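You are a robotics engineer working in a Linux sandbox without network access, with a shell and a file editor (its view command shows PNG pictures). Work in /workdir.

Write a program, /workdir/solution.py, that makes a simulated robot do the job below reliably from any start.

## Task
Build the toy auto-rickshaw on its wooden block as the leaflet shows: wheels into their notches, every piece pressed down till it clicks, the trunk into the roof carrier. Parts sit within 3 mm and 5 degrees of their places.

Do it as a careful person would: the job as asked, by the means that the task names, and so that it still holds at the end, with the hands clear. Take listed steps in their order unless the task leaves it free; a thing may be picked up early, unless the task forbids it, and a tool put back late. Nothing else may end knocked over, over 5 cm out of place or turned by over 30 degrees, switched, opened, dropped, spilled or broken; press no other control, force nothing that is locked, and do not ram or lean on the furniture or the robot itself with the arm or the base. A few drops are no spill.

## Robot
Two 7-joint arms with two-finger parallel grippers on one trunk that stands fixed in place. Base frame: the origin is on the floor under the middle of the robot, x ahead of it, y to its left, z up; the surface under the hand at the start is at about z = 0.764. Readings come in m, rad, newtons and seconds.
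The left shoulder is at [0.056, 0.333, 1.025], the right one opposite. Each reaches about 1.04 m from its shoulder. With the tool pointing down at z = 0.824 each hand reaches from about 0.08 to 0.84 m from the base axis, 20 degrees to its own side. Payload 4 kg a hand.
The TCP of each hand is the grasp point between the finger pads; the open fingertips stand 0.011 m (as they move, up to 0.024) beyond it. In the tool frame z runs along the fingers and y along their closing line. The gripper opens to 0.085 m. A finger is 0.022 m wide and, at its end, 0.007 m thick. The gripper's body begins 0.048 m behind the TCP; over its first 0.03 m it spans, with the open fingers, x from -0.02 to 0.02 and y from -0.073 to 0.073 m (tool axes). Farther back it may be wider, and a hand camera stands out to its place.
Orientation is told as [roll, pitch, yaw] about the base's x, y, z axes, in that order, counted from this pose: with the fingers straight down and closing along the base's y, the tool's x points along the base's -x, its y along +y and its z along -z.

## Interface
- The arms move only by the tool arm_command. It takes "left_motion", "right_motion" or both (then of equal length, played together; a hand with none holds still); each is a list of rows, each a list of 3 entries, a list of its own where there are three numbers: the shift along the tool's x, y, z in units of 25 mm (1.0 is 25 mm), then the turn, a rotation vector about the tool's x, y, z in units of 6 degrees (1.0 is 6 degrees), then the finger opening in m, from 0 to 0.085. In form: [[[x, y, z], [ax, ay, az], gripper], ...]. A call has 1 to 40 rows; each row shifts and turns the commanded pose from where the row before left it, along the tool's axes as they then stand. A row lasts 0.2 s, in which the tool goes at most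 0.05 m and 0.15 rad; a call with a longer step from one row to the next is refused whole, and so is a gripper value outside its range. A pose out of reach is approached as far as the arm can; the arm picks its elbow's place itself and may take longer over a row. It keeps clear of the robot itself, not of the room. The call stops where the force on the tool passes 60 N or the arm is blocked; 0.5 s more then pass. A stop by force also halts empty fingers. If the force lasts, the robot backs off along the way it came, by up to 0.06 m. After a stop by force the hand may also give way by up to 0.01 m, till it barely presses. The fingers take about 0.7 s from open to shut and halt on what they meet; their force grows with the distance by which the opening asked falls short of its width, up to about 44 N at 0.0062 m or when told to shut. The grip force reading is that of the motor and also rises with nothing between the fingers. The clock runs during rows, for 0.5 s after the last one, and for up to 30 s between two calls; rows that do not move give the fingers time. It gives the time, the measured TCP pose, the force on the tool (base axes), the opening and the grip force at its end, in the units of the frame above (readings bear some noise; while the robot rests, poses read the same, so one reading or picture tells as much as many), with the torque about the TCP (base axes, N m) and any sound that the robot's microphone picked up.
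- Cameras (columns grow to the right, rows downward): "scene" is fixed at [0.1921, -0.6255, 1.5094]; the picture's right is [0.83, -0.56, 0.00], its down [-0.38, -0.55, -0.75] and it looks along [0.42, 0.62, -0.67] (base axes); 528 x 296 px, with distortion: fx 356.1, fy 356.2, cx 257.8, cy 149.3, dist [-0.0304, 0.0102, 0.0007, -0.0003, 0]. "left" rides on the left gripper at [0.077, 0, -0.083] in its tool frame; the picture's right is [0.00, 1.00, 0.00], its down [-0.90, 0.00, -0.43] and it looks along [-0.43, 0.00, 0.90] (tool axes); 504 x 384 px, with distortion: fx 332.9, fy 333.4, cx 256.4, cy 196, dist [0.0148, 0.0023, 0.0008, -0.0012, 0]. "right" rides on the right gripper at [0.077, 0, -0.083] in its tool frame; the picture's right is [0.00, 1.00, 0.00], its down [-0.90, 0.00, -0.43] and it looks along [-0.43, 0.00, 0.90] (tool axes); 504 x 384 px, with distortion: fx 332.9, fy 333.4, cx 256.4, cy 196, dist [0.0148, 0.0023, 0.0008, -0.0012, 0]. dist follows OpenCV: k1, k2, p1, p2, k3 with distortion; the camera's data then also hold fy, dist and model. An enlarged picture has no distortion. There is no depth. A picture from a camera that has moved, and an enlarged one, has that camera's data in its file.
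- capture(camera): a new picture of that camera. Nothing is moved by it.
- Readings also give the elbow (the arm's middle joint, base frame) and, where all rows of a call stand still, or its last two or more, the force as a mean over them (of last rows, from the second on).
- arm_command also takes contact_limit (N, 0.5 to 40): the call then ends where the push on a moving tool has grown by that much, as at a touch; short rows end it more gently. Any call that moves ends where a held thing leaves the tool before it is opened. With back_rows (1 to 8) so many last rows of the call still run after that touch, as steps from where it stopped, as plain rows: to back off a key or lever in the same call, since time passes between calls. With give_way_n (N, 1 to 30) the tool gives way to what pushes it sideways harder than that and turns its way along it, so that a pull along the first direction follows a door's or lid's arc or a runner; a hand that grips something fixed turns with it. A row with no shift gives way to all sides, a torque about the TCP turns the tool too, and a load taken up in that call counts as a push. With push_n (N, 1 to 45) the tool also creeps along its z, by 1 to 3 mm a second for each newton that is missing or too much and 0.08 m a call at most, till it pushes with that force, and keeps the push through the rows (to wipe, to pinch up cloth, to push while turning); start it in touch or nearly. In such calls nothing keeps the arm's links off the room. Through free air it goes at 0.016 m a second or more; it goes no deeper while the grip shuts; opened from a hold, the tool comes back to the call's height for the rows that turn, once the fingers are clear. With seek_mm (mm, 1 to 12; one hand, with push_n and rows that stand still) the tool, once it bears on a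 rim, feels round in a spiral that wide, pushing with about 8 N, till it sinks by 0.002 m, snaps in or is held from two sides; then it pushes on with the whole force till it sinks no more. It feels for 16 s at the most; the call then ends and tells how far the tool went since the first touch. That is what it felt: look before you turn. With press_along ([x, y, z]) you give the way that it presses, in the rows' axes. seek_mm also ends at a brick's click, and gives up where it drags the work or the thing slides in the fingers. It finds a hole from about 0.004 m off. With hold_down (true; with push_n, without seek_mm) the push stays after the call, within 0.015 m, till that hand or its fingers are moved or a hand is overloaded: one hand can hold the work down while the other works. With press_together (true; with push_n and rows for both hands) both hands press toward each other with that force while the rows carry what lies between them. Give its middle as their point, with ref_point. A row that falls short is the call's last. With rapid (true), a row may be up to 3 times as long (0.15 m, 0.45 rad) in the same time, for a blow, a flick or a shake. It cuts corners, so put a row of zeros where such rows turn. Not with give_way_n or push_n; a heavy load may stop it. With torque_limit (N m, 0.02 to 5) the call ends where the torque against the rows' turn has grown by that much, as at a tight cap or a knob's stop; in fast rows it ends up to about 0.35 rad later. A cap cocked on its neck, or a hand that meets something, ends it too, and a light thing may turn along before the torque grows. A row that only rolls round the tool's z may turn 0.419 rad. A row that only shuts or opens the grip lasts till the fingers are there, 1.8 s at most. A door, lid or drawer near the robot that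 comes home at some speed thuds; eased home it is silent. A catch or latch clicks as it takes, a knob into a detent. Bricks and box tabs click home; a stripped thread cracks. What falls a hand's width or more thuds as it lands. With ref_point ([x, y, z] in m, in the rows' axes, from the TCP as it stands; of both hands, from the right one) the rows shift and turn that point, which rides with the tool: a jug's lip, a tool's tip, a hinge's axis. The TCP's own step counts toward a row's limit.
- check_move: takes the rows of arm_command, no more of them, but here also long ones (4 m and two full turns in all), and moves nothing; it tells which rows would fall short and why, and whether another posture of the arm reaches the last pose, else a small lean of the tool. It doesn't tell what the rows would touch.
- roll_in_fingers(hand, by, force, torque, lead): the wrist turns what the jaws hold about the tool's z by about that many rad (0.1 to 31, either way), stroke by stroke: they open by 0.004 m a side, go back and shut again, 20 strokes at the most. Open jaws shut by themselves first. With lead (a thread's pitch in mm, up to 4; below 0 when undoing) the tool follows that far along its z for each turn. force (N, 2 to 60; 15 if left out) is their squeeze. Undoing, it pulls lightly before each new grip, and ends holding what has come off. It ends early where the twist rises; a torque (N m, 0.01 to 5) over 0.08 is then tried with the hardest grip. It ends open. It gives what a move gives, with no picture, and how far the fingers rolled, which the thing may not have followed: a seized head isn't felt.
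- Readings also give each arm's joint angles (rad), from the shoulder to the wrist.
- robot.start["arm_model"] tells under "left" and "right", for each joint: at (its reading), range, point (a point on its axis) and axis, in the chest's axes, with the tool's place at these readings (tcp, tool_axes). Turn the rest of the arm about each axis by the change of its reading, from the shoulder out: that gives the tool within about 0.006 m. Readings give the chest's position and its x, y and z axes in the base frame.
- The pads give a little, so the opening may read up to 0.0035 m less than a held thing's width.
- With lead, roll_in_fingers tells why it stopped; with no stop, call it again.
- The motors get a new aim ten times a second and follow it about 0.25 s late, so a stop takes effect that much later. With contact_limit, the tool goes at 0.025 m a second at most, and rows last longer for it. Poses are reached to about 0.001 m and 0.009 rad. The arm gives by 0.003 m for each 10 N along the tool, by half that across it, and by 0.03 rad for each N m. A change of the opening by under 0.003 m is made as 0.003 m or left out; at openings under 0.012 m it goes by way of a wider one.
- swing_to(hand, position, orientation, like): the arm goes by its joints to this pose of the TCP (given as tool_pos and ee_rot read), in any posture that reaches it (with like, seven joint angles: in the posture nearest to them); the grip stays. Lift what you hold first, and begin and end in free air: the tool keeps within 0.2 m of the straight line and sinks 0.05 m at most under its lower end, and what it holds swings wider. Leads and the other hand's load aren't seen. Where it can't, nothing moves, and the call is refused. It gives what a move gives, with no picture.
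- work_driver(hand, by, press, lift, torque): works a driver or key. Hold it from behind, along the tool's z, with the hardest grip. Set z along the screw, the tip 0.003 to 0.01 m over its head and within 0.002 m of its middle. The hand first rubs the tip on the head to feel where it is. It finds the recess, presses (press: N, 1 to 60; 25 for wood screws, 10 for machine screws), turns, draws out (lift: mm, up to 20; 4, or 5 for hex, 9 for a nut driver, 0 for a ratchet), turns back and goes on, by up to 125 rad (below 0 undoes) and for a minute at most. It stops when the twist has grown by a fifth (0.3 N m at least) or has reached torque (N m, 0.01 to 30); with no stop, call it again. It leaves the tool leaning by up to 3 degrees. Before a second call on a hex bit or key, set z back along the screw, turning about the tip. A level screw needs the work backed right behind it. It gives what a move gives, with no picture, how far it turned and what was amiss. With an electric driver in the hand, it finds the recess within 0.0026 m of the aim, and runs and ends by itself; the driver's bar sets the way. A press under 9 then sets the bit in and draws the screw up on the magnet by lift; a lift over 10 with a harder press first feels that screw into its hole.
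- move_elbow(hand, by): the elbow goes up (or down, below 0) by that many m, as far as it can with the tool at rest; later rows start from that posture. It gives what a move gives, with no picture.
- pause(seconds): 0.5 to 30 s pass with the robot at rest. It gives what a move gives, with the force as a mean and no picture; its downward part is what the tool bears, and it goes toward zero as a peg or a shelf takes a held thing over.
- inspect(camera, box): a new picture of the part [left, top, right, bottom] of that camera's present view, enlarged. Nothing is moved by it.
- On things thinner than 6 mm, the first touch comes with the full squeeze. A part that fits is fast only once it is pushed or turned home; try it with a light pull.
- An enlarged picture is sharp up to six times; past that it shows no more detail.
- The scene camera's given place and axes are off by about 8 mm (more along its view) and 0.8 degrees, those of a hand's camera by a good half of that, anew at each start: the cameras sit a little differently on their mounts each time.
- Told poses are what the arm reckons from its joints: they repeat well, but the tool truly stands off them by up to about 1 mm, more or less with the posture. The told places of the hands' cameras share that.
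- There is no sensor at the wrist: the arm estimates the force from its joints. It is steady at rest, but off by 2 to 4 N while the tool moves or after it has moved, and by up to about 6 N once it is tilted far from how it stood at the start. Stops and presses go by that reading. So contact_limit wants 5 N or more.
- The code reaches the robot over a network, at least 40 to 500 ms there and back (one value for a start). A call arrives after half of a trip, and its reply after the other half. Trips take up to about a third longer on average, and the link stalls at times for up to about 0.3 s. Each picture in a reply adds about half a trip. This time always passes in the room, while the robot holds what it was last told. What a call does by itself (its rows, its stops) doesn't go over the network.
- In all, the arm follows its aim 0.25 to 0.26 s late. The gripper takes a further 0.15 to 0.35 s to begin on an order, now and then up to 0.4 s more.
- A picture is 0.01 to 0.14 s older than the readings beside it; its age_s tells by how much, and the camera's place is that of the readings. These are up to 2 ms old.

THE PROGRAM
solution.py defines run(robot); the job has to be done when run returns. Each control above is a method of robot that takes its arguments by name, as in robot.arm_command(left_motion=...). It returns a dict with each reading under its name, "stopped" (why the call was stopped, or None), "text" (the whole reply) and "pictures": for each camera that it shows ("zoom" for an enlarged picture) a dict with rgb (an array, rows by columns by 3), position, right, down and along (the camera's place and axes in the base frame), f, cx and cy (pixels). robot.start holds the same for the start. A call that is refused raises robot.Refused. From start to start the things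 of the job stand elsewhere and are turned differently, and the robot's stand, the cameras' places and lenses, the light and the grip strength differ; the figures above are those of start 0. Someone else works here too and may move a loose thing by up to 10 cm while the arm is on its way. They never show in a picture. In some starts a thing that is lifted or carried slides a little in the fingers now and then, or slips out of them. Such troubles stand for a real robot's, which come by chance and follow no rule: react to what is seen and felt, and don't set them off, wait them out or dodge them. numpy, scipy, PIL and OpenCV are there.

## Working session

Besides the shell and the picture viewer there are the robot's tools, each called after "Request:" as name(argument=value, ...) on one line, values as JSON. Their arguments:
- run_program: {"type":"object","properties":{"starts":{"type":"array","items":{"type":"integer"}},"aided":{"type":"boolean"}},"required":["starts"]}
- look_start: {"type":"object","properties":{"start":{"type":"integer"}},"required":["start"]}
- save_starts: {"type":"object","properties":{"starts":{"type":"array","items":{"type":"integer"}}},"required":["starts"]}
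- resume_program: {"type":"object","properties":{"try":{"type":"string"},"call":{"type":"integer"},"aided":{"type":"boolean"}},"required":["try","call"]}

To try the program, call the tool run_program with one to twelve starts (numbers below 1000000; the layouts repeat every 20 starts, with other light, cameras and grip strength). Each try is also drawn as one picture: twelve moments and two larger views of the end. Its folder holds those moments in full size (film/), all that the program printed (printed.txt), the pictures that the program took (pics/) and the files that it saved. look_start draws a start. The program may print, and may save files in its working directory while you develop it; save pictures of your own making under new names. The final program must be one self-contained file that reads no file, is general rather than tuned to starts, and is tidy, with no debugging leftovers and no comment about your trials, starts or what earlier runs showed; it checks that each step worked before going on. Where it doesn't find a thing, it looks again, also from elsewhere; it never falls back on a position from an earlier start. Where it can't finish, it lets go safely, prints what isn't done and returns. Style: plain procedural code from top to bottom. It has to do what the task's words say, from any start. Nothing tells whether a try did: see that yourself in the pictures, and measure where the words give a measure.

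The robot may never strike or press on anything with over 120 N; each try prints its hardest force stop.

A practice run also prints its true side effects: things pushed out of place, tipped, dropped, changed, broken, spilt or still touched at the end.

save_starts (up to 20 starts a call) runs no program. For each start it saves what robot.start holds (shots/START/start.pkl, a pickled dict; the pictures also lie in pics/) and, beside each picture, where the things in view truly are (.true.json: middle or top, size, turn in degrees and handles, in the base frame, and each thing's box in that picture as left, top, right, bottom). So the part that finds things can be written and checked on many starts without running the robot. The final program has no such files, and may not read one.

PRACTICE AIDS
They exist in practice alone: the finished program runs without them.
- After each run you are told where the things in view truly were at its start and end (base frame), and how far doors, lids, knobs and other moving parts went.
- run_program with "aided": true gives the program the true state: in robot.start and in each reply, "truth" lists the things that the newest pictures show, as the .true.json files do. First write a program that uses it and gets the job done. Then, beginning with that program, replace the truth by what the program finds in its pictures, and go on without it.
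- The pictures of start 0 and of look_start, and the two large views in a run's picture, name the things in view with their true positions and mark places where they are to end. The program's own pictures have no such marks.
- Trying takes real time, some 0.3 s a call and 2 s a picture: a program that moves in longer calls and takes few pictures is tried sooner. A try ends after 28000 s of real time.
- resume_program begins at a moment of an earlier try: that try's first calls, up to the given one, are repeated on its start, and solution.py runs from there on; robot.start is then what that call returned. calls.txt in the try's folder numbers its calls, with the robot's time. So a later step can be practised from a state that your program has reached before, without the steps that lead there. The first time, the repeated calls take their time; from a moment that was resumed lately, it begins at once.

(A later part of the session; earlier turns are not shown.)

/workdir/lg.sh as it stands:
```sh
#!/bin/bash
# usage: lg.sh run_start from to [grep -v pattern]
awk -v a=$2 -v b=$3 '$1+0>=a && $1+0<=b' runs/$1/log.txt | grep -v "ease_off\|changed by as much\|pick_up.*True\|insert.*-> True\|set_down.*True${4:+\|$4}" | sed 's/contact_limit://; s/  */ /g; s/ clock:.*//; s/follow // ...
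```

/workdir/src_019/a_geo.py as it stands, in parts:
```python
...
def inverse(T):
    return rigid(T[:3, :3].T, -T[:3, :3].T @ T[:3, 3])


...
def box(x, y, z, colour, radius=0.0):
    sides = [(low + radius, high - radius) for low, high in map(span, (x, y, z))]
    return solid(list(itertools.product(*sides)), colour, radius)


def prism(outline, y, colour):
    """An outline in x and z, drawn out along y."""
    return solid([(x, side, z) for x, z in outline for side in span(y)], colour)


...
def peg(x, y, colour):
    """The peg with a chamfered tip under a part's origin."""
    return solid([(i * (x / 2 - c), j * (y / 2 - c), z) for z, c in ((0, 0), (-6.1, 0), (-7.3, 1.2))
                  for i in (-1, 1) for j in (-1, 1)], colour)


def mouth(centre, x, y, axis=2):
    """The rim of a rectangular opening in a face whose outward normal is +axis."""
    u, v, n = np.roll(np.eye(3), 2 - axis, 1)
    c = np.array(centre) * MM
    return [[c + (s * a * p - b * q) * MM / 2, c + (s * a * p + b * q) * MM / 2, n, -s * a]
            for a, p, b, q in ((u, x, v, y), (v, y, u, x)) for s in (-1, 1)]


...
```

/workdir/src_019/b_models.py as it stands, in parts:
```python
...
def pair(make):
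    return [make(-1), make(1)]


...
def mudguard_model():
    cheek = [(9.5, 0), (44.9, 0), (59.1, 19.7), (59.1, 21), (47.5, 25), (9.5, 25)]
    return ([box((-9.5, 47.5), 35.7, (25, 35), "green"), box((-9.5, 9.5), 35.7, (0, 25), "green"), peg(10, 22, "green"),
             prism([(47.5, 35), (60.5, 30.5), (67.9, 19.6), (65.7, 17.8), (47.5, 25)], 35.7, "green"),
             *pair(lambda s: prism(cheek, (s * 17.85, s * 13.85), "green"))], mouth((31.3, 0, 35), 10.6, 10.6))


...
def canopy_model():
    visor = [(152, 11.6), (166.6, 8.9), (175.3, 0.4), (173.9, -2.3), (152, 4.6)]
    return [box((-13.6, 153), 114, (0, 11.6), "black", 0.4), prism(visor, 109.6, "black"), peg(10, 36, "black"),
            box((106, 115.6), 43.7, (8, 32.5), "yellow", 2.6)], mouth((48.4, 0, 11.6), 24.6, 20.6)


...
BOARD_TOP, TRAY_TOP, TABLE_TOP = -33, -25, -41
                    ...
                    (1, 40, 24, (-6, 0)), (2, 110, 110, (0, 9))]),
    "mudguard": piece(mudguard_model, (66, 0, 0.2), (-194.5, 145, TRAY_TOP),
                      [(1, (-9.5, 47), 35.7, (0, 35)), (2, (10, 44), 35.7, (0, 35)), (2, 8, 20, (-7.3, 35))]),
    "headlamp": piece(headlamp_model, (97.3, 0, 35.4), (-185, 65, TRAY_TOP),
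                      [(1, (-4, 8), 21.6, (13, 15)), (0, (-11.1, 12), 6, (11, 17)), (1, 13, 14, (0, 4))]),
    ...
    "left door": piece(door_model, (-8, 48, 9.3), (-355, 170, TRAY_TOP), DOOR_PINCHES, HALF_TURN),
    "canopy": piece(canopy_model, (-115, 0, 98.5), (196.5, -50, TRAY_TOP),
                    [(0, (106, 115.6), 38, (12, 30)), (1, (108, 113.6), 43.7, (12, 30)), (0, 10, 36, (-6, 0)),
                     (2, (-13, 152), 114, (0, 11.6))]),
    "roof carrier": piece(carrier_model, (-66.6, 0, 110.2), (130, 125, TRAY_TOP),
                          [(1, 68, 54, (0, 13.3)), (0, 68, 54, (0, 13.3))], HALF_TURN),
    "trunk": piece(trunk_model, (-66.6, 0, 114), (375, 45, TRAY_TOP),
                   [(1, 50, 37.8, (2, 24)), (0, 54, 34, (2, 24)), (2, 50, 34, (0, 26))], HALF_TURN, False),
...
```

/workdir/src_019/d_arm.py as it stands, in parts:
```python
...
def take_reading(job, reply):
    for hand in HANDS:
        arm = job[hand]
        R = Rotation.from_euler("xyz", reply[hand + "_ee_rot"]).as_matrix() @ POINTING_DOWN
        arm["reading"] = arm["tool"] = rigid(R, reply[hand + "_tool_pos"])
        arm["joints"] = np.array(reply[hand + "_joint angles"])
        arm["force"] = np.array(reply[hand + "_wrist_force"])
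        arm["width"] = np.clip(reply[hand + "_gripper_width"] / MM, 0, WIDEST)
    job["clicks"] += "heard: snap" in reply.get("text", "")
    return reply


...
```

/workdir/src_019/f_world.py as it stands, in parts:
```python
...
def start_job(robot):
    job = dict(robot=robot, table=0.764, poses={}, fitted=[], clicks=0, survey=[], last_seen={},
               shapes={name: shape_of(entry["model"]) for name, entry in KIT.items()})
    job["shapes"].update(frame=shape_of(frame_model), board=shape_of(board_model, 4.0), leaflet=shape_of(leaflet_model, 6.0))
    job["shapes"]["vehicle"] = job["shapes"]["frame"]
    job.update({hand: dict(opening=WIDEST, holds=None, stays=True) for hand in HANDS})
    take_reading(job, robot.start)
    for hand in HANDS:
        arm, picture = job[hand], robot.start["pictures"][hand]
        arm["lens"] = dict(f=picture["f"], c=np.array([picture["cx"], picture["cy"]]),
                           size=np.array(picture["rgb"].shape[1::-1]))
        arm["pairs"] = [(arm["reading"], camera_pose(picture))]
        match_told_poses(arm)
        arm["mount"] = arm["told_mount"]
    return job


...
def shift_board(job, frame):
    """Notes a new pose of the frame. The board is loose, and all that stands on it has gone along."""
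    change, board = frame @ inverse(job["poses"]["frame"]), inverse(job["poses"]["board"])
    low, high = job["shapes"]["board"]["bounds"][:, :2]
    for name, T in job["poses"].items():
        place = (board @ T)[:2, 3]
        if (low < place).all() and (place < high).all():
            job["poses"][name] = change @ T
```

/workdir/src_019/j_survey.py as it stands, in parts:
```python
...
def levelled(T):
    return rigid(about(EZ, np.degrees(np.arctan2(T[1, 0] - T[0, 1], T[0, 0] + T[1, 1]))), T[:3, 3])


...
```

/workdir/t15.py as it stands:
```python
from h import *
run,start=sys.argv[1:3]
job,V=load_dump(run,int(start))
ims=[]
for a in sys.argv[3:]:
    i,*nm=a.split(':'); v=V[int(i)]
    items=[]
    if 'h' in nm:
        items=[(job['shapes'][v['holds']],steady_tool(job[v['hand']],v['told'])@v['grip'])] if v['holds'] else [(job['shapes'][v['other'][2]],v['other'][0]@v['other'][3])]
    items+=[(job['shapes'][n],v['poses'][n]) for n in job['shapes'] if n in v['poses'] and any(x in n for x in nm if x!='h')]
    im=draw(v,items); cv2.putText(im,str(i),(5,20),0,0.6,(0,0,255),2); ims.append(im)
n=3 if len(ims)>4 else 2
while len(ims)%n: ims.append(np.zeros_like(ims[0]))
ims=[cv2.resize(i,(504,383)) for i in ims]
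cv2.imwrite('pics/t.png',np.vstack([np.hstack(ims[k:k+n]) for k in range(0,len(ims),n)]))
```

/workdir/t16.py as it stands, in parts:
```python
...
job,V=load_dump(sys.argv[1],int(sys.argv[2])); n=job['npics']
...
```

```bash
cd /workdir && python t15.py 019 114 82:driver 85:h 87:driver 88 89 90 92 93 99:h; cat src/i_find.py; sed -n 120,189p src/j_survey.py
```

```text
# ---------------------------------------------------------------- finding the pieces

def judge(job, name, T, views):
    """How well the views bear out the piece at this pose, from 0 to about 1, by its edges and colours."""
    shape, blockers = job["shapes"][name], known_things(job, [name])
    total = weight = 0.0
    for view in views:
        share, count = edge_agreement(shape, T, view, blockers)
        if not count:
            continue
        eye = carry(inverse(T), view["T"][:3, 3])
        probes, paints, signs = colour_probes(shape, eye, visible_edges(shape, eye), 80)
        seen = in_sight(view, carry(T, probes), blockers)
        if min((seen & (signs > 0)).sum(), (seen & (signs < 0)).sum()) < 8:
            continue
        evidence = colour_evidence(job, view, project(view, carry(T, probes))[0], paints)
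        contrast = (evidence[seen & (signs > 0)].mean() - evidence[seen & (signs < 0)].mean()) / 2
        total += seen.mean() * (0.6 * share + 0.4 * contrast)
        weight += seen.mean()
    return total / max(weight, 0.6)


def ground_height(job, points):
    """The height of table or board under the points."""
    shape, T = job["shapes"]["board"], job["poses"]["board"]
    local = carry(inverse(T), points)
    height = np.full(len(points), TABLE_TOP * MM)
    for corners in shape["outlines"]:
        over = ((local[:, :2] > corners.min(0)[:2]) & (local[:, :2] < corners.max(0)[:2])).all(1)
        height[over] = np.maximum(height[over], corners[:, 2].max())
    return height + T[2, 3]


def hover_height(job, name, T):
    """How far the piece at this pose floats over the ground; below 0 it sinks into it."""
    points = carry(T, job["shapes"][name]["probes"])
    return (points[:, 2] - ground_height(job, points)).min()


def colour_spots(job, name, views):
    """Places where the views show about as much of the piece's colours as it has, the likeliest first."""
    shape, board = job["shapes"][name], job["poses"]["board"]
    pitch, half = 4 * MM, 160
    paints, counts = np.unique(shape["skin"]["colour"], return_counts=True)
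    paints, counts = paints[counts > 0.03 * counts.sum()], counts[counts > 0.03 * counts.sum()]
    expected = counts * shape["skin"]["area"] / 4 / pitch ** 2
    steps = np.arange(-int(shape["reach"] / pitch) - 5, int(shape["reach"] / pitch) + 6) * pitch
    radius = np.hypot(steps, steps[:, None]) / (shape["reach"] + pitch)
    disc, ring = (radius < 1) * (1 - 0.5 * radius ** 2), (radius >= 1) & (radius < radius[0].min())
    centre = carry(board, np.array([0, 45, TABLE_TOP + 25]) * MM)
    total, weight = 0, 0.3
    for view in views:
        above = from_above(view, centre, pitch, half)
        cover = cv2.filter2D(above["valid"].astype(np.float32), -1, disc / disc.sum()) ** 4
        above["valid"] &= sample(ground_of(job, view, [name]), above["pixels"]) < 2
        maps = np.clip(2 * colour_maps(job, view, above, paints), 0, 1)
        found = np.array([cv2.filter2D(m, -1, disc) for m in maps]) / expected[:, None, None]
        merit = np.average(np.tanh(1.5 * found), 0, counts ** 0.3) - 1.5 * cv2.filter2D(maps.max(0), -1, ring / ring.sum())
        total, weight = total + cover * merit, weight + cover
    local = carry(inverse(board), above["ground"])[..., :2]
    merit = total / weight - 2 * np.linalg.norm(local - np.clip(local, *job["shapes"]["board"]["bounds"][:, :2]), axis=2)
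    peaks = (merit >= cv2.dilate(merit, np.ones((11, 11)))) & (merit > 0.1)
    return above["ground"][peaks][np.argsort(-merit[peaks])]


def views_of(job, name, centre, views):
    """The three views that show most of the room that the piece would take up at the centre."""
    points = centre + sphere_points(40) * job["shapes"][name]["reach"] * [0.8, 0.8, 0.1] + EZ * 0.01
    shares = np.array([in_sight(view, points, known_things(job, [name])).mean() for view in views])
    return [views[k] for k in np.argsort(-shares)[:3] if shares[k] > max(0.3, shares.max() - 0.25)]


@functools.cache
def all_turns(name):
    """Orientations some 15 degrees apart; of those that look alike only one is kept."""
    tips = rotation([turn_between(down, -EZ) for down in np.r_[sphere_points(150), np.eye(3), -np.eye(3)]])
    turns = (about(EZ, np.arange(0, 360, 15))[:, None] @ tips).reshape(-1, 3, 3)
    likeness = np.einsum("nij,tji->nt", turns, np.array(KIT[name]["twins"])[:, :3, :3])
    return turns[likeness[:, 0] > likeness.max(1) - 0.02]


def alike(name, A, B):
    """The angle between two poses of a piece, apart from turns that leave it the same."""
    return min(angle_between(A @ twin, B) for twin in KIT[name]["twins"])


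def scan_together(job, name, centre, views, turns, pitch, reach):
    """For each turn, the pose on which the views agree and its merit; the ground settles what they leave open."""
    shape = job["shapes"][name]
    resting = ground_height(job, centre[None]) - ((shape["hull"] - shape["middle"]) @ turns[:, 2].T).min(0)
    scans = [scan(job, KIT[name]["model"], view, centre, turns, pitch, reach) for view in views]
    middles = np.array([poses[:, :3, 3] + turns @ shape["middle"] for poses, _ in scans])
    sights = unit(middles - np.array([view["T"][:3, 3] for view in views])[:, None])
    across = np.eye(3) - sights[..., :, None] * sights[..., None, :]
    pull = (across @ middles[..., None]).sum(0) + 0.02 * resting[:, None, None] * EZ[:, None]
    middle = np.linalg.solve(across.sum(0) + np.diag([0, 0, 0.02]), pull)[..., 0]
    discord = np.linalg.norm(across @ (middle - middles)[..., None], axis=(2, 3)).mean(0)
    poses = scans[0][0]
    poses[:, :3, 3] = middle - turns @ shape["middle"]
    return poses, np.mean([merit for _, merit in scans], 0) - 0.02 * discord / pitch


SMALL_TURNS = rotation(np.radians(3.5) * np.array([step for step in itertools.product(range(-3, 4), repeat=3)
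                                                    if np.linalg.norm(step) < 3.1]))


def fit_anywise(job, name, centre, views, tries=6):
    """The likeliest pose of the piece near the centre, in any orientation, and its score."""
    shape, blockers = job["shapes"][name], known_things(job, [name])
    pitch = np.clip(shape["reach"] / 16, 1.2 * MM, 5 * MM)
    turns = all_turns(name)
    poses, merit = scan_together(job, name, centre, views, turns, pitch, 7 if len(turns) > 500 else 18)
    tried, results = [], []
    for T in poses[np.argsort(-merit)[:200]]:
        if len(tried) == tries or any(alike(name, T, U) < 20 for U in tried):
            continue
        tried.append(T)
        near, merit = scan_together(job, name, carry(T, shape["middle"]), views, SMALL_TURNS @ T[:3, :3], pitch / 2, 6)
        T = refine_pose(shape, near[merit.argmax()], views, blockers, (3, 2.5, 2, 1.5, 1, 1, 1, 1),
                        np.diag([0, 0, 0.3 / MM ** 2, 0, 0, 0]))
        height = hover_height(job, name, T)
        gap = clearance(shape, T, known_things(job, [name, "board", "leaflet"]), 0.05)
        unlikely = max(0, min(height, gap) / MM - 3) + max(0, -height / MM - 9) + 5 * max(0, -gap / MM - 2)
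        results.append((judge(job, name, T, views) + 0.015 * T[2, 2] - 0.01 * unlikely, T))
    return max(results, key=lambda result: result[0])
def close_pictures(job, hand, name, centre, count=3):
    """Enlarged pictures of the room round the centre, from sides that lie well apart and have a free view."""
    radius, things = job["shapes"][name]["reach"] + 0.012, known_things(job, [name])
    points = centre + sphere_points(40) * radius * [0.5, 0.5, 0.1]
    distance = 0.2 + radius
    sights = np.array([-EZ] + [slanted(azimuth, tilt) for azimuth in range(0, 360, 30) for tilt in (25, 45)])
    merit = []
    for sight in sights:
        strain = viewpoints(job, hand, centre, sight, distance)[2]
        eye = rigid(rotation(turn_between(EZ, sight)), centre - sight * distance)
        free = in_sight(dict(job[hand]["lens"], T=eye), points, things).mean()
        merit.append(2 * free - 0.3 * strain.min() if len(strain) else -np.inf)
    merit, views, apart = np.array(merit), [], np.full(len(sights), 1.0)
    while len(views) < count and merit.max() > 0.6:
        k = (merit + apart).argmax()
        merit[k] = -np.inf
        if go_to_viewpoint(job, hand, centre, sights[k], distance):
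            views.append(take_picture(job, hand, centre + sphere_points(40) * radius, 0))
            apart = np.minimum(apart, np.linalg.norm(sights - sights[k], axis=1))
    return views


def study(job, name, centre):
    """Looks closely at a place where the piece may lie; if it does, notes its pose."""
    for hand in nearer_hands(centre):
        set_opening(job, hand, WIDEST)
        views = close_pictures(job, hand, name, centre)
        if len(views) > 1:
            score, T = fit_anywise(job, name, centre, views, 10)
            if score > 0.38:
                job["poses"][name] = T
            return score > 0.38
    return False


def locate(job, name, views):
    """Searches the wide views for the piece and checks the likeliest places from close by."""
    job["poses"].pop(name, None)
    guesses = []
    for centre in colour_spots(job, name, views)[:4]:
        if showing := views_of(job, name, centre, views):
            guesses.append(fit_anywise(job, name, centre, showing, 4))
            if guesses[-1][0] > 0.55:
                break
    guesses.sort(key=lambda guess: -guess[0])
    return any(study(job, name, carry(T, job["shapes"][name]["middle"])) for score, T in guesses[:3] if score > 0.25)


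def look_around(job, centre):
    """Wide pictures from three sides of the place where a piece was last seen."""
    hand, views = nearer_hands(centre)[0], []
    target = np.r_[centre[:2], job["table"]]
    outward = np.degrees(np.arctan2(*(target - shoulder(hand))[1::-1]))
    set_opening(job, hand, WIDEST)
    for azimuth, tilt in ((-60, 25), (0, 12), (60, 25), (0, 35)):
        if len(views) < 3 and go_to_viewpoint(job, hand, target, slanted(outward + azimuth, tilt), 0.36):
            views.append(take_picture(job, hand))
    return views


def search(job, name):
    """Finds a piece whose place is not known: where it was last seen, then round there, then all over the table."""
    last = job["last_seen"].get(name)
    if last is not None and (study(job, name, last) or locate(job, name, look_around(job, last))):
        return True
    views = []
    for hand in HANDS:
        set_opening(job, hand, WIDEST)
        views += survey(job, hand) + leaflet_picture(job, hand)
    return locate(job, name, views)
```

View /workdir/pics/t.png

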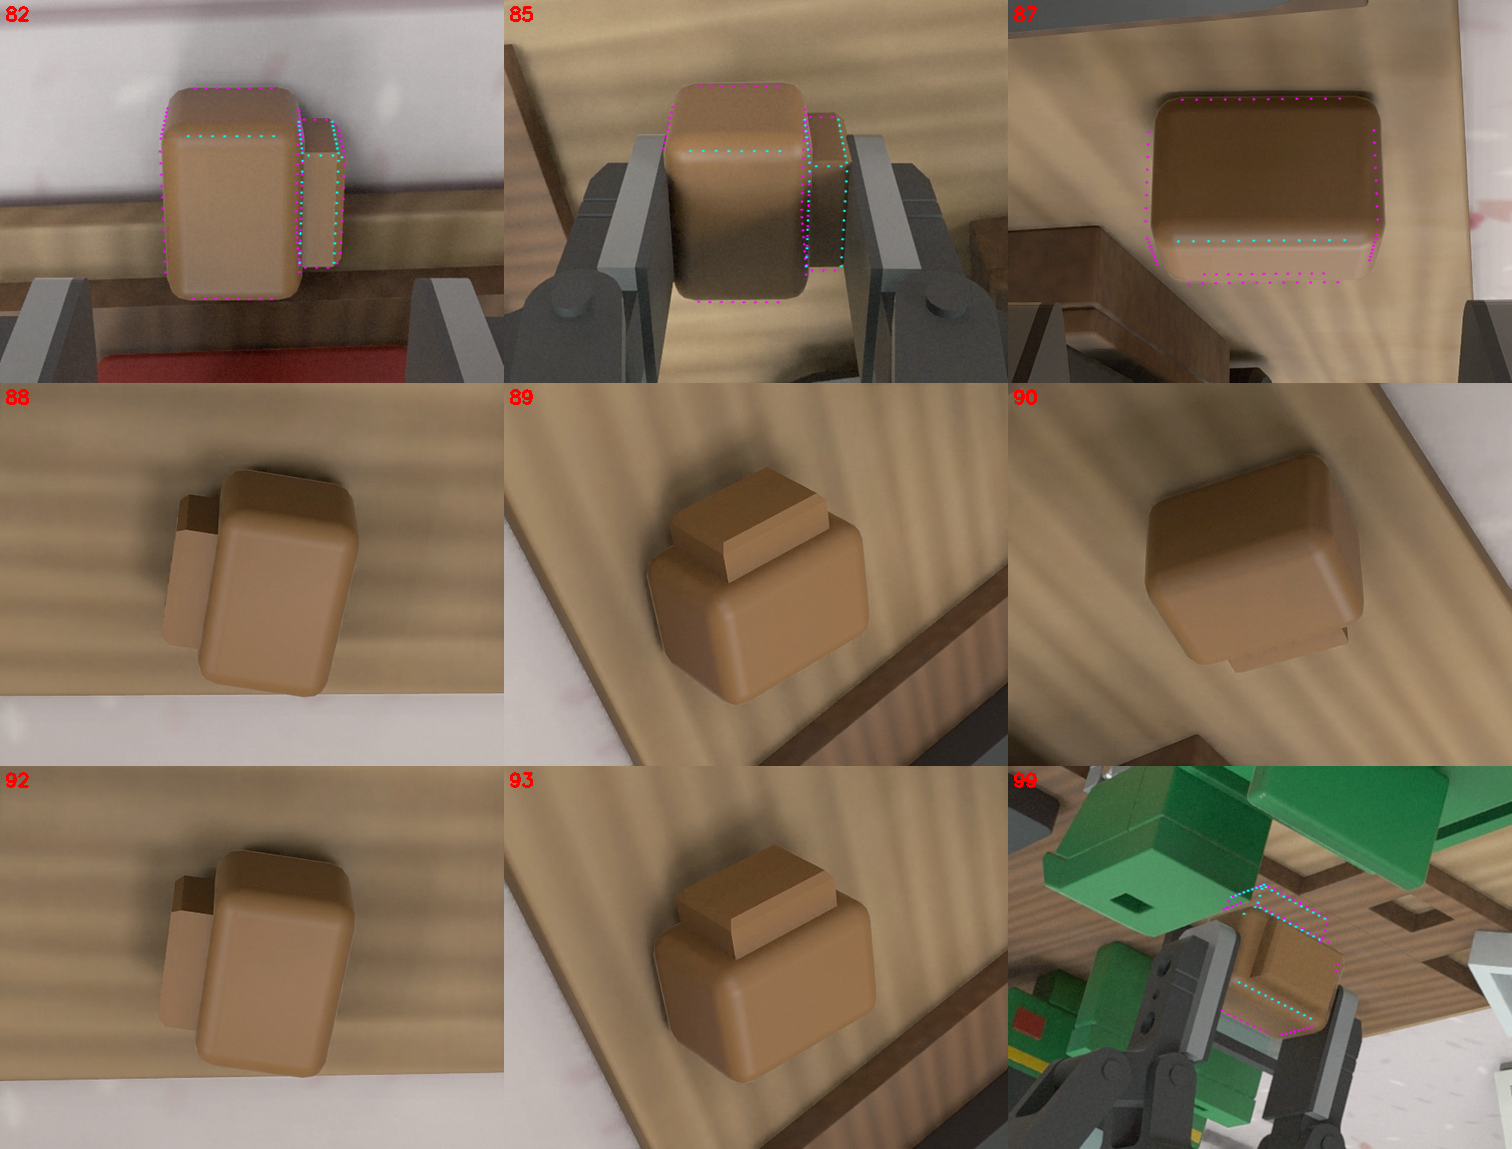

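```bash
cd /workdir && ./lg.sh 019_start109 490 882 "push_down" | cut -c1-140 | head -70
```

```text
 492 track v97 0.65 (-1.3 -0.1 0|0 0.2 0.2)
 506 check_grip v100 v101 0.67 (0.3 0.3 -0.2|-0.1 0.2 0) | r98 0.71(-1.0 1.0 0) l99 0.72(-0.7 2.5 1.2)
 512 check_grip v104 v105 0.76 (6.7 0 -3.0|0 -11.8 0) | r102 0.55(0.4 0.2 0) l103 0.75(-0.9 2.4 1.1)
 520 lower {10} at [1.2 1.6 4.1] F [-1.6 -2.9 8.4] w34.0 
 538 check_grip v108 v109 0.67 (-0.2 0 -0.1|0 0 -0.1) | r106 0.50(0 -0.7 0) l107 0.76(-1.3 3.2 1.1)
 543 check_grip v112 v113 0.69 (0 0 0|0 0 0) | r110 0.52(-0.3 -0.3 0) l111 0.75(-1.3 3.3 1.1)
 551 lower {10} at [0.7 1.2 2.0] F [-0.3 -2.2 5.7] w34.0 
 568 check_grip v116 v117 0.70 (6.0 0.2 -6.6|0 -4.9 0) | r114 0.53(0.1 0.3 0) l115 0.76(-1.4 3.4 1.1)
 572 check_grip v120 v121 0.74 (0.3 0.1 -0.4|0 0 0) | r118 0.50(0 0 0) l119 0.75(-1.5 3.5 1.0)
 572 insert driver seat -> False
 583 lower {6} at [-302.0 -76.9 -38.1] F [0.8 -0.7 0.8] w34.0 
 587 put_aside right -> None
 612 study driver seat v122.. False 0.315 None
 638 study driver seat v128.. True 0.773 <-311.9 -77.0 -17.7|0.9 1.7 -0.4>
 638 locate driver seat -> True
 638 search driver seat -> True
 638 PLAN driver seat <-311.9 -77.0 -17.7|0.9 1.7 -0.4> l w34 come46 go46 tilt 2>nan tip(0 0 3) 0s
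 645 track v131 0.67 (0.2 0.4 0|-0.1 -0.1 0.6)
 657 check_grip v134 v135 0.74 (1.5 0.5 -0.9|-0.1 -1.9 0) | l132 0.69(0.1 1.4 0) r133 0.80(-2.0 -2.2 1.2)
 663 check_grip v138 v139 0.80 (-1.0 -0.3 1.1|-0.1 2.3 0) | l136 0.58(-1.8 0 0) r137 0.79(-0.8 -1.8 0.4)
 671 lower {10} at [0.1 0.5 1.4] F [-2.8 0.9 3.4] w34.0 
 678 ! heard: snap
 688 fit_piece driver seat -> True
 688 == passenger seat call 335 frame [541 -92.9 804]
 688 PLAN passenger seat <-375.9 64.9 -25.0|0 -0.1 -0.2> l w11 come23 go23 tilt 0>nan tip(-18 0 35) 2s
 695 track v140 0.80 (1.4 2.3 0|-0.1 0.7 0)
 707 check_grip v143 v144 0.78 (0 -0.6 -5.9|0.1 -0.2 0.2) | l141 0.58(-0.1 -0.3 0) r142 0.78(-0.6 -1.4 0.3)
 712 check_grip v147 v148 0.81 (0.1 0.1 -0.1|0.1 -0.1 0) | l145 0.55(0.2 0.3 0) r146 0.78(-0.8 -1.7 0.3)
 721 lower {10} at [0.3 0.6 2.6] F [-1.9 1.4 4.4] w10.8 
 728 ! heard: snap
 738 fit_piece passenger seat -> True
 738 == headlamp call 363 frame [541 -93 804]
 738 PLAN headlamp <-185.3 65.1 -25.0|0 0 0.1> r w22 come34 go34 tilt 0>nan tip(2 0 7) 0s
 749 track v149 0.74 (2.2 0.4 0|0 -0.1 -0.5)
 761 check_grip v152 v153 0.47 (-0.2 0 0.4|0.1 0 0) | r150 0.31(2.2 0.4 0) l151 0.65(-0.8 2.4 1.5)
 766 check_grip v156 v157 0.46 (-0.2 0.1 0.3|0.1 -0.1 -0.1) | r154 0.24(-0.1 -0.1 0) l155 0.64(-0.8 2.4 1.3)
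 774 lower {10} at [0.4 0.6 6.8] F [-1.3 0.5 -0.6] w21.6 
 775 check_grip v160 v161 0.46 (0.2 -0.1 0.1|0 -0.2 0) | r158 0.22(-0.1 -0.8 0) l159 0.60(0.2 0 0.8)
 783 lower {10} at [0.5 0.7 6.6] F [-0.1 0.8 0.4] w21.6 
 784 check_grip v164 v165 0.43 (0.1 -0.1 0.1|0 -0.2 0) | r162 0.22(-0.1 -0.9 0) l163 0.57(0.3 -0.1 0.8)
 792 lower {10} at [0.2 -0.5 6.3] F [0.1 0.5 1.9] w21.6 
 798 lower {10} at [0.6 2.4 6.9] F [-0.5 0.3 0.6] w21.6 
 804 lower {10} at [-1.4 0.6 6.9] F [-0.9 0.9 0] w21.6 
 810 lower {10} at [-0.9 -1.0 5.9] F [0.9 0.9 0.9] w21.6 
 816 lower {10} at [-0.5 -2.3 3.8] F [0.5 -0.3 1.1] w21.6 
 816 check_grip v168 v169 0.45 (0 0 -0.1|0 -0.1 0) | r166 0.19(0 -1.5 0) l167 0.55(0.4 -0.7 0.6)
 823 inspect_piece v172 v173 0.69 (1.1 0.6 1.8|0.8 -1.6 -1.4) | r170 0.38(-1.2 -2.0 0) l171 0.70(-0.8 2.9 2.1)
 840 lower {8} at [-72.8 0.8 32.3] F [-1.1 -0.3 -1.3] w0.0 
 841 press_home {push_n:12} at [-72.8 0.9 32.1] F [-5.0 2.6 12.9] w0.0
 851 lower {8} at [97.9 1.6 61.3] F [0.7 0.6 0.3] w0.0 
 882 press_home headlamp -> right
 882 fit_piece headlamp -> True
 882 == handlebar call 444 frame [539 -94 804]
 882 PLAN handlebar <-240.5 64.7 -24.9|0 0 0> l w10 come22 go22 tilt 0>nan tip(0 0 30) 1s
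```

```bash
cd /workdir && python t15.py 019 109 150:frame:floor:mud:seat 154:frame:floor:mud:seat 166:frame:floor:mud:seat 170:frame:floor:mud:seat 167:frame:floor:mud:seat 168:h:mud; cat src/c_edge.py | sed -n 30,114p; cat src/g_scan.py | sed -n 85,96p; cat t19.py
```

```text
    return mask


def in_sight(view, points, blockers):
    """Which points lie in the picture and behind none of the (shape, pose) blockers."""
    pixels, depth = project(view, points)
    seen = ((pixels > 3) & (pixels < view["size"] - 4)).all(1) & (depth > 0.03)
    eye = view["T"][:3, 3]
    for shape, T in [*blockers, *view.get("blockers", ())]:
        if not seen.any():
            break
        middle, sight = carry(T, shape["middle"]) - eye, points - eye
        reach = np.clip(sight @ middle / (sight * sight).sum(1), 0, 1)
        near = np.flatnonzero(seen & (np.linalg.norm(sight * reach[:, None] - middle, axis=1) < shape["reach"]))
        if len(near):
            back = inverse(T)
            seen[near] = ~hidden(shape, carry(back, eye), carry(back, points[near]), shape.get("shrink", 0.4 * MM))
    return seen


def edges_in_view(shape, T, view, blockers, most=500):
    edges = visible_edges(shape, carry(inverse(T), view["T"][:3, 3]))
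    use = np.flatnonzero(in_sight(view, carry(T, edges["p"]), blockers)) if len(edges["p"]) else np.zeros(0, int)
    use = use[np.linspace(0, len(use) - 1, min(most, len(use))).astype(int)]
    return {key: value[use] for key, value in edges.items()}


def measure_edges(edges, T, view, window):
    """Looks across each edge sample for the picture's edge, up to window metres off.

    Gives the samples in the world, the directions across them, the distances found and their strengths."""
    points = carry(T, edges["p"])
    pixels, depth = project(view, points)
    scale = view["f"] / depth
    along = project(view, points + edges["along"] @ T[:3, :3].T * MM)[0] - pixels
    length = np.linalg.norm(along, axis=1) / (scale * MM)
    along = unit(along)
    across = along[:, ::-1] * [1, -1]
    outward = project(view, points + edges["out"] @ T[:3, :3].T * MM)[0] - pixels
    across *= np.where((across * outward).sum(1, keepdims=True) < 0, -1, 1)

    reach = max(3.0, window * np.median(scale))
    stride = max(1.0, reach / 14)
    half = int(np.ceil(reach / stride)) + 1
    steps = np.arange(-half - 1, half + 2) * stride
    spread = np.array([-1, -0.5, 0, 0.5, 1]) * max(1.2, 0.7 * MM * np.median(scale))
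    grid = pixels[:, None, None] + steps[:, None, None] * across[:, None, None] + spread[:, None] * along[:, None, None]
    profile = sample(view["image"], grid).mean(2)
    slope = np.linalg.norm(profile[:, 2:] - profile[:, :-2], axis=2)
    middle, before, after = slope[:, 1:-1], slope[:, :-2], slope[:, 2:]
    merit = middle / (middle + 0.12) * ((middle >= before) & (middle >= after))
    best = (merit * np.exp(-0.5 * (steps[2:-2] / (0.6 * reach)) ** 2)).argmax(1)
    rows = np.arange(len(points))
    m, b, a = middle[rows, best], before[rows, best], after[rows, best]
    found = steps[2:-2][best] + stride * np.clip((a - b) / np.maximum(2 * (2 * m - a - b), 1e-6), -0.5, 0.5)
    strength = np.clip(m / 0.10 - 0.25, 0, 1) * (merit[rows, best] > 0) * np.clip(length * 2 - 0.3, 0, 1)

    ray = (pixels - view["c"]) / view["f"]
    normal = np.c_[across, -(across * ray).sum(1)] @ view["T"][:3, :3].T
    return points, normal, found / scale, strength * np.where(edges["soft"], 0.15, 1.0), scale


def refine_pose(shape, T, views, blockers=(), windows=(4, 4, 3, 2, 1.5, 1, 1), stiffness=None):
    """Moves the shape till its edges lie on the pictures' edges. A stiffness matrix ties it to where it began."""
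    start = T
    for k, window in enumerate(windows):
        if k % 2 == 0:
            seen = [(view, edges_in_view(shape, T, view, blockers)) for view in views]
            seen = [(view, edges) for view, edges in seen if len(edges["p"]) > 5]
        if not seen:
            break
        found = [measure_edges(edges, T, view, window * MM) for view, edges in seen]
        points, normal, gap, strength, scale = map(np.concatenate, zip(*found))
        pivot = carry(T, shape["middle"])
        J = np.c_[normal, np.cross(points - pivot, normal)]
        tolerance = np.maximum(0.25 * window * MM, 0.5 / scale)
        damping = np.diag([1.0] * 3 + [shape["reach"] ** 2] * 3) * 0.3 / np.median(tolerance) ** 2
        drift = np.r_[pivot - carry(start, shape["middle"]), rotation_vector(T[:3, :3] @ start[:3, :3].T)]
        tie = np.zeros((6, 6)) if stiffness is None else stiffness
        step = np.zeros(6)
        for softness in (2.0, 1.4, 1.0):
            weight = strength / ((softness * tolerance) ** 2 + (gap - J @ step) ** 2) ** 2 * (softness * tolerance) ** 2
            step = np.linalg.solve(J.T @ (J * weight[:, None]) + damping + tie, J.T @ (gap * weight) - tie @ drift)
        T = nudged(T, step, pivot)
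    return T
    dx, dy = (project(above, centre + points + along * MM)[0] - pixels).transpose(2, 0, 1)
    layers = np.round(np.arctan2(dx, -dy) / np.pi * EDGE_BINS).astype(int) % EDGE_BINS
    merit = gather(edge_maps(above), layers, pixels, weights[side], reach)
    if "evidence" in job[view["hand"]]:
        pixels = project(above, centre + probes)[0]
        merit += 0.5 * gather(colour_maps(job, view, above), paints[side], pixels, signs[side], reach)
    best = merit.reshape(len(turns), -1).argmax(1)
    y, x = np.subtract(np.unravel_index(best, merit.shape[1:]), reach) * pitch
    poses = np.tile(np.eye(4), (len(turns), 1, 1))
    poses[:, :3, :3] = turns
    poses[:, :3, 3] = centre + np.c_[-x, y, 0 * x] - turns @ shape["middle"]
    return poses, merit.max((1, 2))
from h import *
import re
def group_shift(job,name,T,views,acc):
    model=KIT[name]['model']; solids,rims=model(); sh=shape_of(model); bl=known_things(job,[name])
    for v in views:
        U=refine_pose(sh,T,[v],bl,(1.5,1,1,.7),stiffness_of(1,.3,.2,.5)*3)
        e=edges_in_view(sh,U,v,bl,3000)
        if len(e['p'])<30: continue
        pts,nrm,gap,st,sc=measure_edges(e,U,v,2.5*MM); nrm=nrm@U[:3,:3]
        d=np.abs(depth_outside(sh,e['p'])); own=d.argmin(1)
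        for i,(a,b,*_) in enumerate(rims):
            dd=np.linalg.norm(np.cross(e['p']-a,unit(b-a)),axis=1); own[(dd<.05*MM)&((e['p']-a)@(b-a)>0)&((e['p']-b)@(a-b)>0)]=100+i//4
        for i in np.unique(own):
            m=own==i; acc.setdefault((name,i),[]).append((nrm[m],gap[m],st[m],e['out'][m]))
def report(acc):
  for (name,i),L in sorted(acc.items()):
    n,g,s,o=map(np.concatenate,zip(*L)); x=np.zeros(4); J=np.c_[n,(n*o).sum(1)]
    for tol in (1.5,1,.7,.5,.4): w=s*tol**2/(tol**2+(g/MM-J@x)**2)**2; H=J.T@(J*w[:,None])+np.eye(4)*3; x=np.linalg.solve(H,J.T@(g/MM*w))
    so=KIT[name]['model']()[0]
    if np.abs(x).max()>.45 and len(g)>40: print('%-15s %3d'%(name,i),np.round([so[i]['corners'].min(0)/MM,so[i]['corners'].max(0)/MM]).T.astype(int).tolist() if i<100 else 'rim',len(g),'shift,grow',np.round(x,1))
if __name__=='__main__':
  acc={}
  for r in sorted(glob.glob('runs/015_start*')):
    s=int(r.split('start')[1]); job,V=load_dump('015',s)
    zoom=[i for i in range(21,job['npics']) if V[i]['f']>450]
    for name,T in list(job['poses'].items()):
        if name in KIT and name not in('rear axle','front wheel'):
            c=carry(T,job['shapes'][name]['middle']); vs=[V[i] for i in zoom if np.linalg.norm(project(V[i],c)[0]-V[i]['size']/2)<60]
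            if len(vs)>1: group_shift(job,name,T,vs,acc)
  report(acc)
```

View /workdir/pics/t.png

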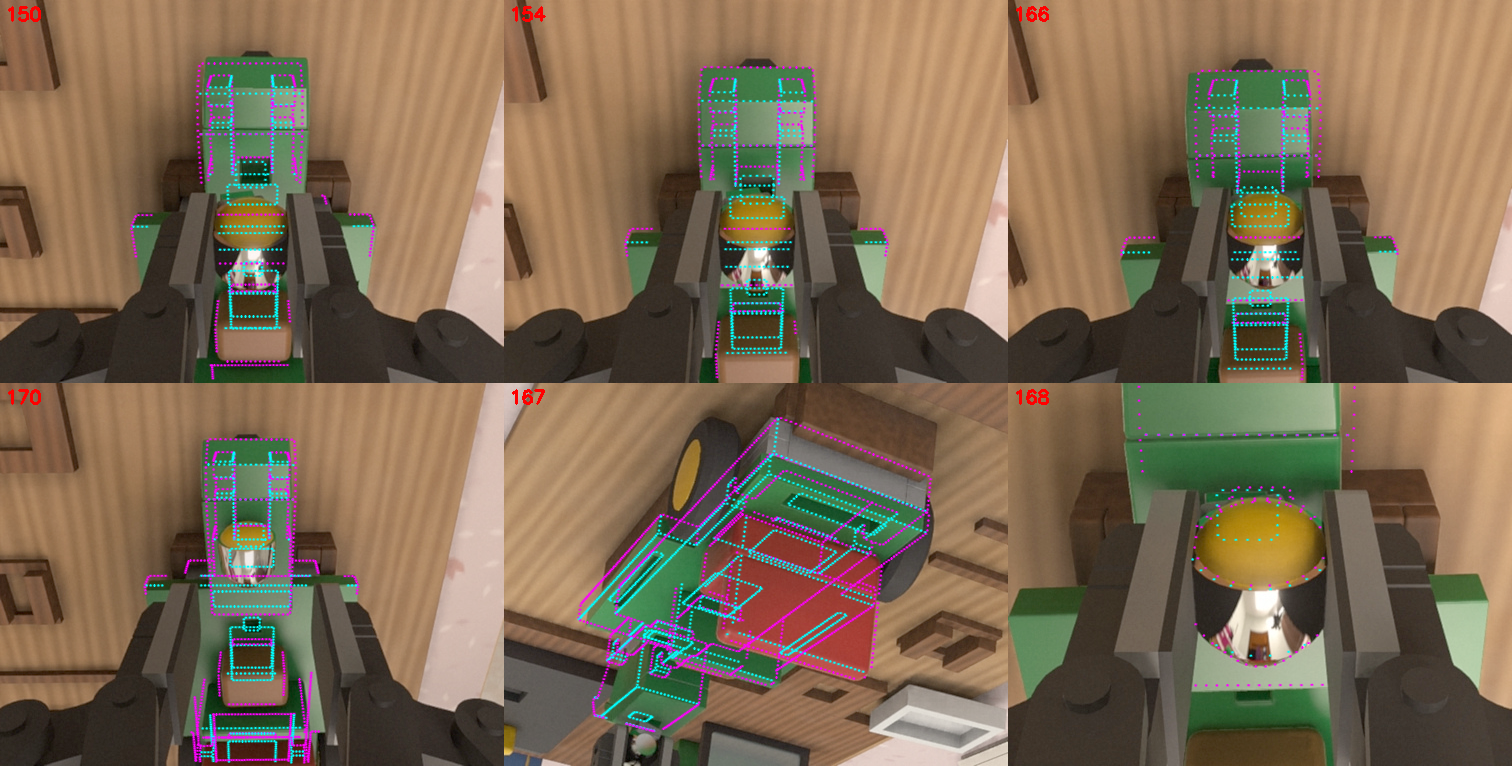

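```bash
cd /workdir && python - <<'E'
import re
def sub(f,a,b,n=1):
    s=open(f).read(); assert s.count(a)>=1,(f,a); open(f,'w').write(s.replace(a,b) if n==0 else s.replace(a,b,n))
f='src/f_world.py'
sub(f,'change, board = frame @ inverse(job["poses"]["frame"]), inverse','change, board = levelled(frame @ inverse(job["poses"]["frame"])), inverse')
sub(f,'clicks=0,','clicked=False,')
sub('src/d_arm.py','job["clicks"] += "heard: snap" in reply.get("text", "")','job["clicked"] |= "heard: snap" in reply.get("text", "")')
f='src/b_models.py'
sub(f,'''    cheek = [(9.5, 0), (44.9, 0), (59.1, 19.7), (59.1, 21), (47.5, 25), (9.5, 25)]
    return ([box((-9.5, 47.5), 35.7, (25, 35), "green"), box((-9.5, 9.5), 35.7, (0, 25), "green"), peg(10, 22, "green"),
             prism([(47.5, 35), (60.5, 30.5), (67.9, 19.6), (65.7, 17.8), (47.5, 25)], 35.7, "green"),
             *pair(lambda s: prism(cheek, (s * 17.85, s * 13.85), "green"))], mouth((31.3, 0, 35), 10.6, 10.6))''',
'''    cheek = [(10, 0), (45.5, 0), (59.7, 19.7), (59.7, 21), (48.1, 25), (10, 25)]
    return ([box((-8.9, 48.1), 35.7, (25, 35), "green"), box((-8.9, 10), 35.7, (0, 25), "green"), peg(10, 22, "green"),
             prism([(48.1, 35), (61.1, 30.5), (68.5, 19.6), (66.3, 17.8), (48.1, 25)], 35.7, "green"),
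             *pair(lambda s: prism(cheek, (s * 17.85, s * 13.85), "green"))], mouth((31.9, 0, 35), 10.6, 10.6))''')
sub(f,'(-194.5, 145, TRAY_TOP),\n                      [(1, (-9.5, 47)','(-195.1, 145, TRAY_TOP),\n                      [(1, (-9, 47.5)')
sub(f,'(97.3, 0, 35.4)','(97.9, 0, 35.4)')
sub(f,'''    visor = [(152, 11.6), (166.6, 8.9), (175.3, 0.4), (173.9, -2.3), (152, 4.6)]
    return [box((-13.6, 153), 114, (0, 11.6), "black", 0.4), prism(visor, 109.6, "black"), peg(10, 36, "black"),
            box((106, 115.6), 43.7, (8, 32.5), "yellow", 2.6)], mouth((48.4, 0, 11.6), 24.6, 20.6)''',
'''    visor = [(153.6, 11.8), (168.2, 9.1), (176.9, 0.6), (175.5, -2.1), (153.6, 4.8)]
    return [box((-12, 154.6), 114, (0, 11.8), "black", 0.4), prism(visor, 109.6, "black"), peg(10, 36, "black"),
            box((107.6, 117.2), 43.7, (8, 32.7), "yellow", 2.6)], mouth((50, 0, 11.8), 24.6, 20.6)''')
sub(f,'''(-115, 0, 98.5), (196.5, -50, TRAY_TOP),
                    [(0, (106, 115.6), 38, (12, 30)), (1, (108, 113.6), 43.7, (12, 30)), (0, 10, 36, (-6, 0)),
                     (2, (-13, 152), 114, (0, 11.6))]''','''(-115, 0, 99.3), (195, -50, TRAY_TOP),
                    [(0, (107.6, 117.2), 38, (12, 30)), (1, (109.6, 115.2), 43.7, (12, 30)), (0, 10, 36, (-6, 0)),
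                     (2, (-11, 153), 114, (0, 11.8))]''')
sub(f,'(-66.6, 0, 110.2)','(-65, 0, 111.2)'); sub(f,'(-66.6, 0, 114)','(-65, 0, 115)')
E
cat t14.py; cat t16.py | head -50
```

```text
# offline planner test on the studied poses of run 015
from h import *
def show(job,name,p):
    T=job['poses'][name]; a=T@p['lean']@p['grasp']; b=p['end']@p['grasp']; tl=lambda T:np.degrees(np.arccos(-T[2,2]))
    tip=carry(p['grasp'],EZ*fingertip(p['width'])*MM)/MM
    return '%s w%.0f come%.0f go%.0f tilt %.0f>%.0f tip(%.0f %.0f %.0f) %s'%(p['hand'][0],p['width'],p['come'],p.get('go',0),tl(a),tl(b),*tip,p['kind']+fmt(job,p['end']) if p['kind']!='place' else '')+(' LEAN %.0f'%angle_between(p['lean'],np.eye(4)) if angle_between(p['lean'],np.eye(4))>1 else '')
if __name__=='__main__':
  for s in map(int,sys.argv[2:]):
    job,V=load_dump('015',s); find_leaflet(job,[job['survey'][i] for i in(1,5,8)])
    for name in KIT:
        if name not in job['poses'] or (s,name)==(46,'cowl'): print(s,name,'missing'); job['poses'][name]=job['poses']['frame']@KIT[name]['place']; continue
        loose=np.linalg.norm(job['poses'][name]-job['poses']['board']@KIT[name]['pocket'])>0.05
        for leg in range(3):
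            if sys.argv[1]=='loose' and not loose: break
            t=time.time(); p=plan_move(job,name)
            if sys.argv[1]=='all' or not p or p['kind']!='place' or leg or time.time()-t>4: print(s,name,p and show(job,name,p),'%.1fs'%(time.time()-t),flush=True)
            for h in HANDS: job[h]['holds']=None
            if not p or p['kind']=='place': break
            job['poses'][name]=p['end']
            if p['kind']=='handover': job[p['hand']].update(holds=name,tool=p['end']@p['grasp'],width=p['width'])
        job['poses'][name]=job['poses']['frame']@KIT[name]['place']
from h import *
job,V=load_dump(sys.argv[1],int(sys.argv[2])); n=job['npics']
F=job['poses']['frame']
names=['frame']+[k for k in KIT if k in job['poses'] and distance_between(job['poses'][k],F@KIT[k]['place'])<0.006]
P={k:job['poses'][k] for k in names+['board']}
stations=[[V[i] for i in range(s,s+4)] for s in range(0,n,4)]
def system(k,T,views,w):
    sh=job['shapes'][k]; bl=[(job['shapes'][o],U) for o,U in P.items() if o!=k]; out=[]
    for v in views:
        e=edges_in_view(sh,T,v,bl,300)
        if len(e['p'])>5: out.append(measure_edges(e,T,v,w*MM))
    return out
for it,w in enumerate((3,2.5,2,1.5,1.2,1,1,0.8)):
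    N=6*(len(names)+len(stations)); H=np.zeros((N,N)); g=np.zeros(N); c=carry(F,np.array([0,0,.03]))
    for s,views in enumerate(stations):
        for i,k in enumerate(names):
            for pts,nrm,gap,st,sc in system(k,P[k],views,w):
                J=np.c_[nrm,np.cross(pts-c,nrm)]; J=np.c_[J,-J]; tol=np.maximum(0.3*w*MM,0.5/sc)
                wt=st*tol**2/(tol**2+gap**2)**2
                ix=np.r_[6*i:6*i+6,6*(len(names)+s):6*(len(names)+s)+6]
                H[np.ix_(ix,ix)]+=J.T@(J*wt[:,None]); g[ix]+=J.T@(gap*wt)
    pri=np.r_[np.tile(np.r_[[1/(2*MM)**2]*3,[1/np.radians(2)**2]*3],len(names)),np.tile(np.r_[[30/(1*MM)**2]*3,[30/np.radians(.2)**2]*3],len(stations))]
    x=np.linalg.solve(H+np.diag(pri),g).reshape(-1,6)
    for i,k in enumerate(names): P[k]=nudged(P[k],x[i],c)
    for s,views in enumerate(stations):
        for v in views: v['T']=nudged(v['T'],x[len(names)+s],c)
print('frame',fmt(job,P['frame']), P['frame'][:3,3])
for k in names[1:]:
    D=inverse(P['frame'])@P[k]; sh=job['shapes'][k]
    print('%-15s'%k,'middle off',(carry(D,sh['middle'])-carry(inverse(F)@job['poses'][k],sh['middle']))*1000,'origin',D[:3,3]*1000,Rotation.from_matrix(D[:3,:3]).as_euler('xyz',degrees=True))
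pickle.dump((P,[s[0]['T'] for s in stations]),open('cache/veh.pkl','wb'))
```

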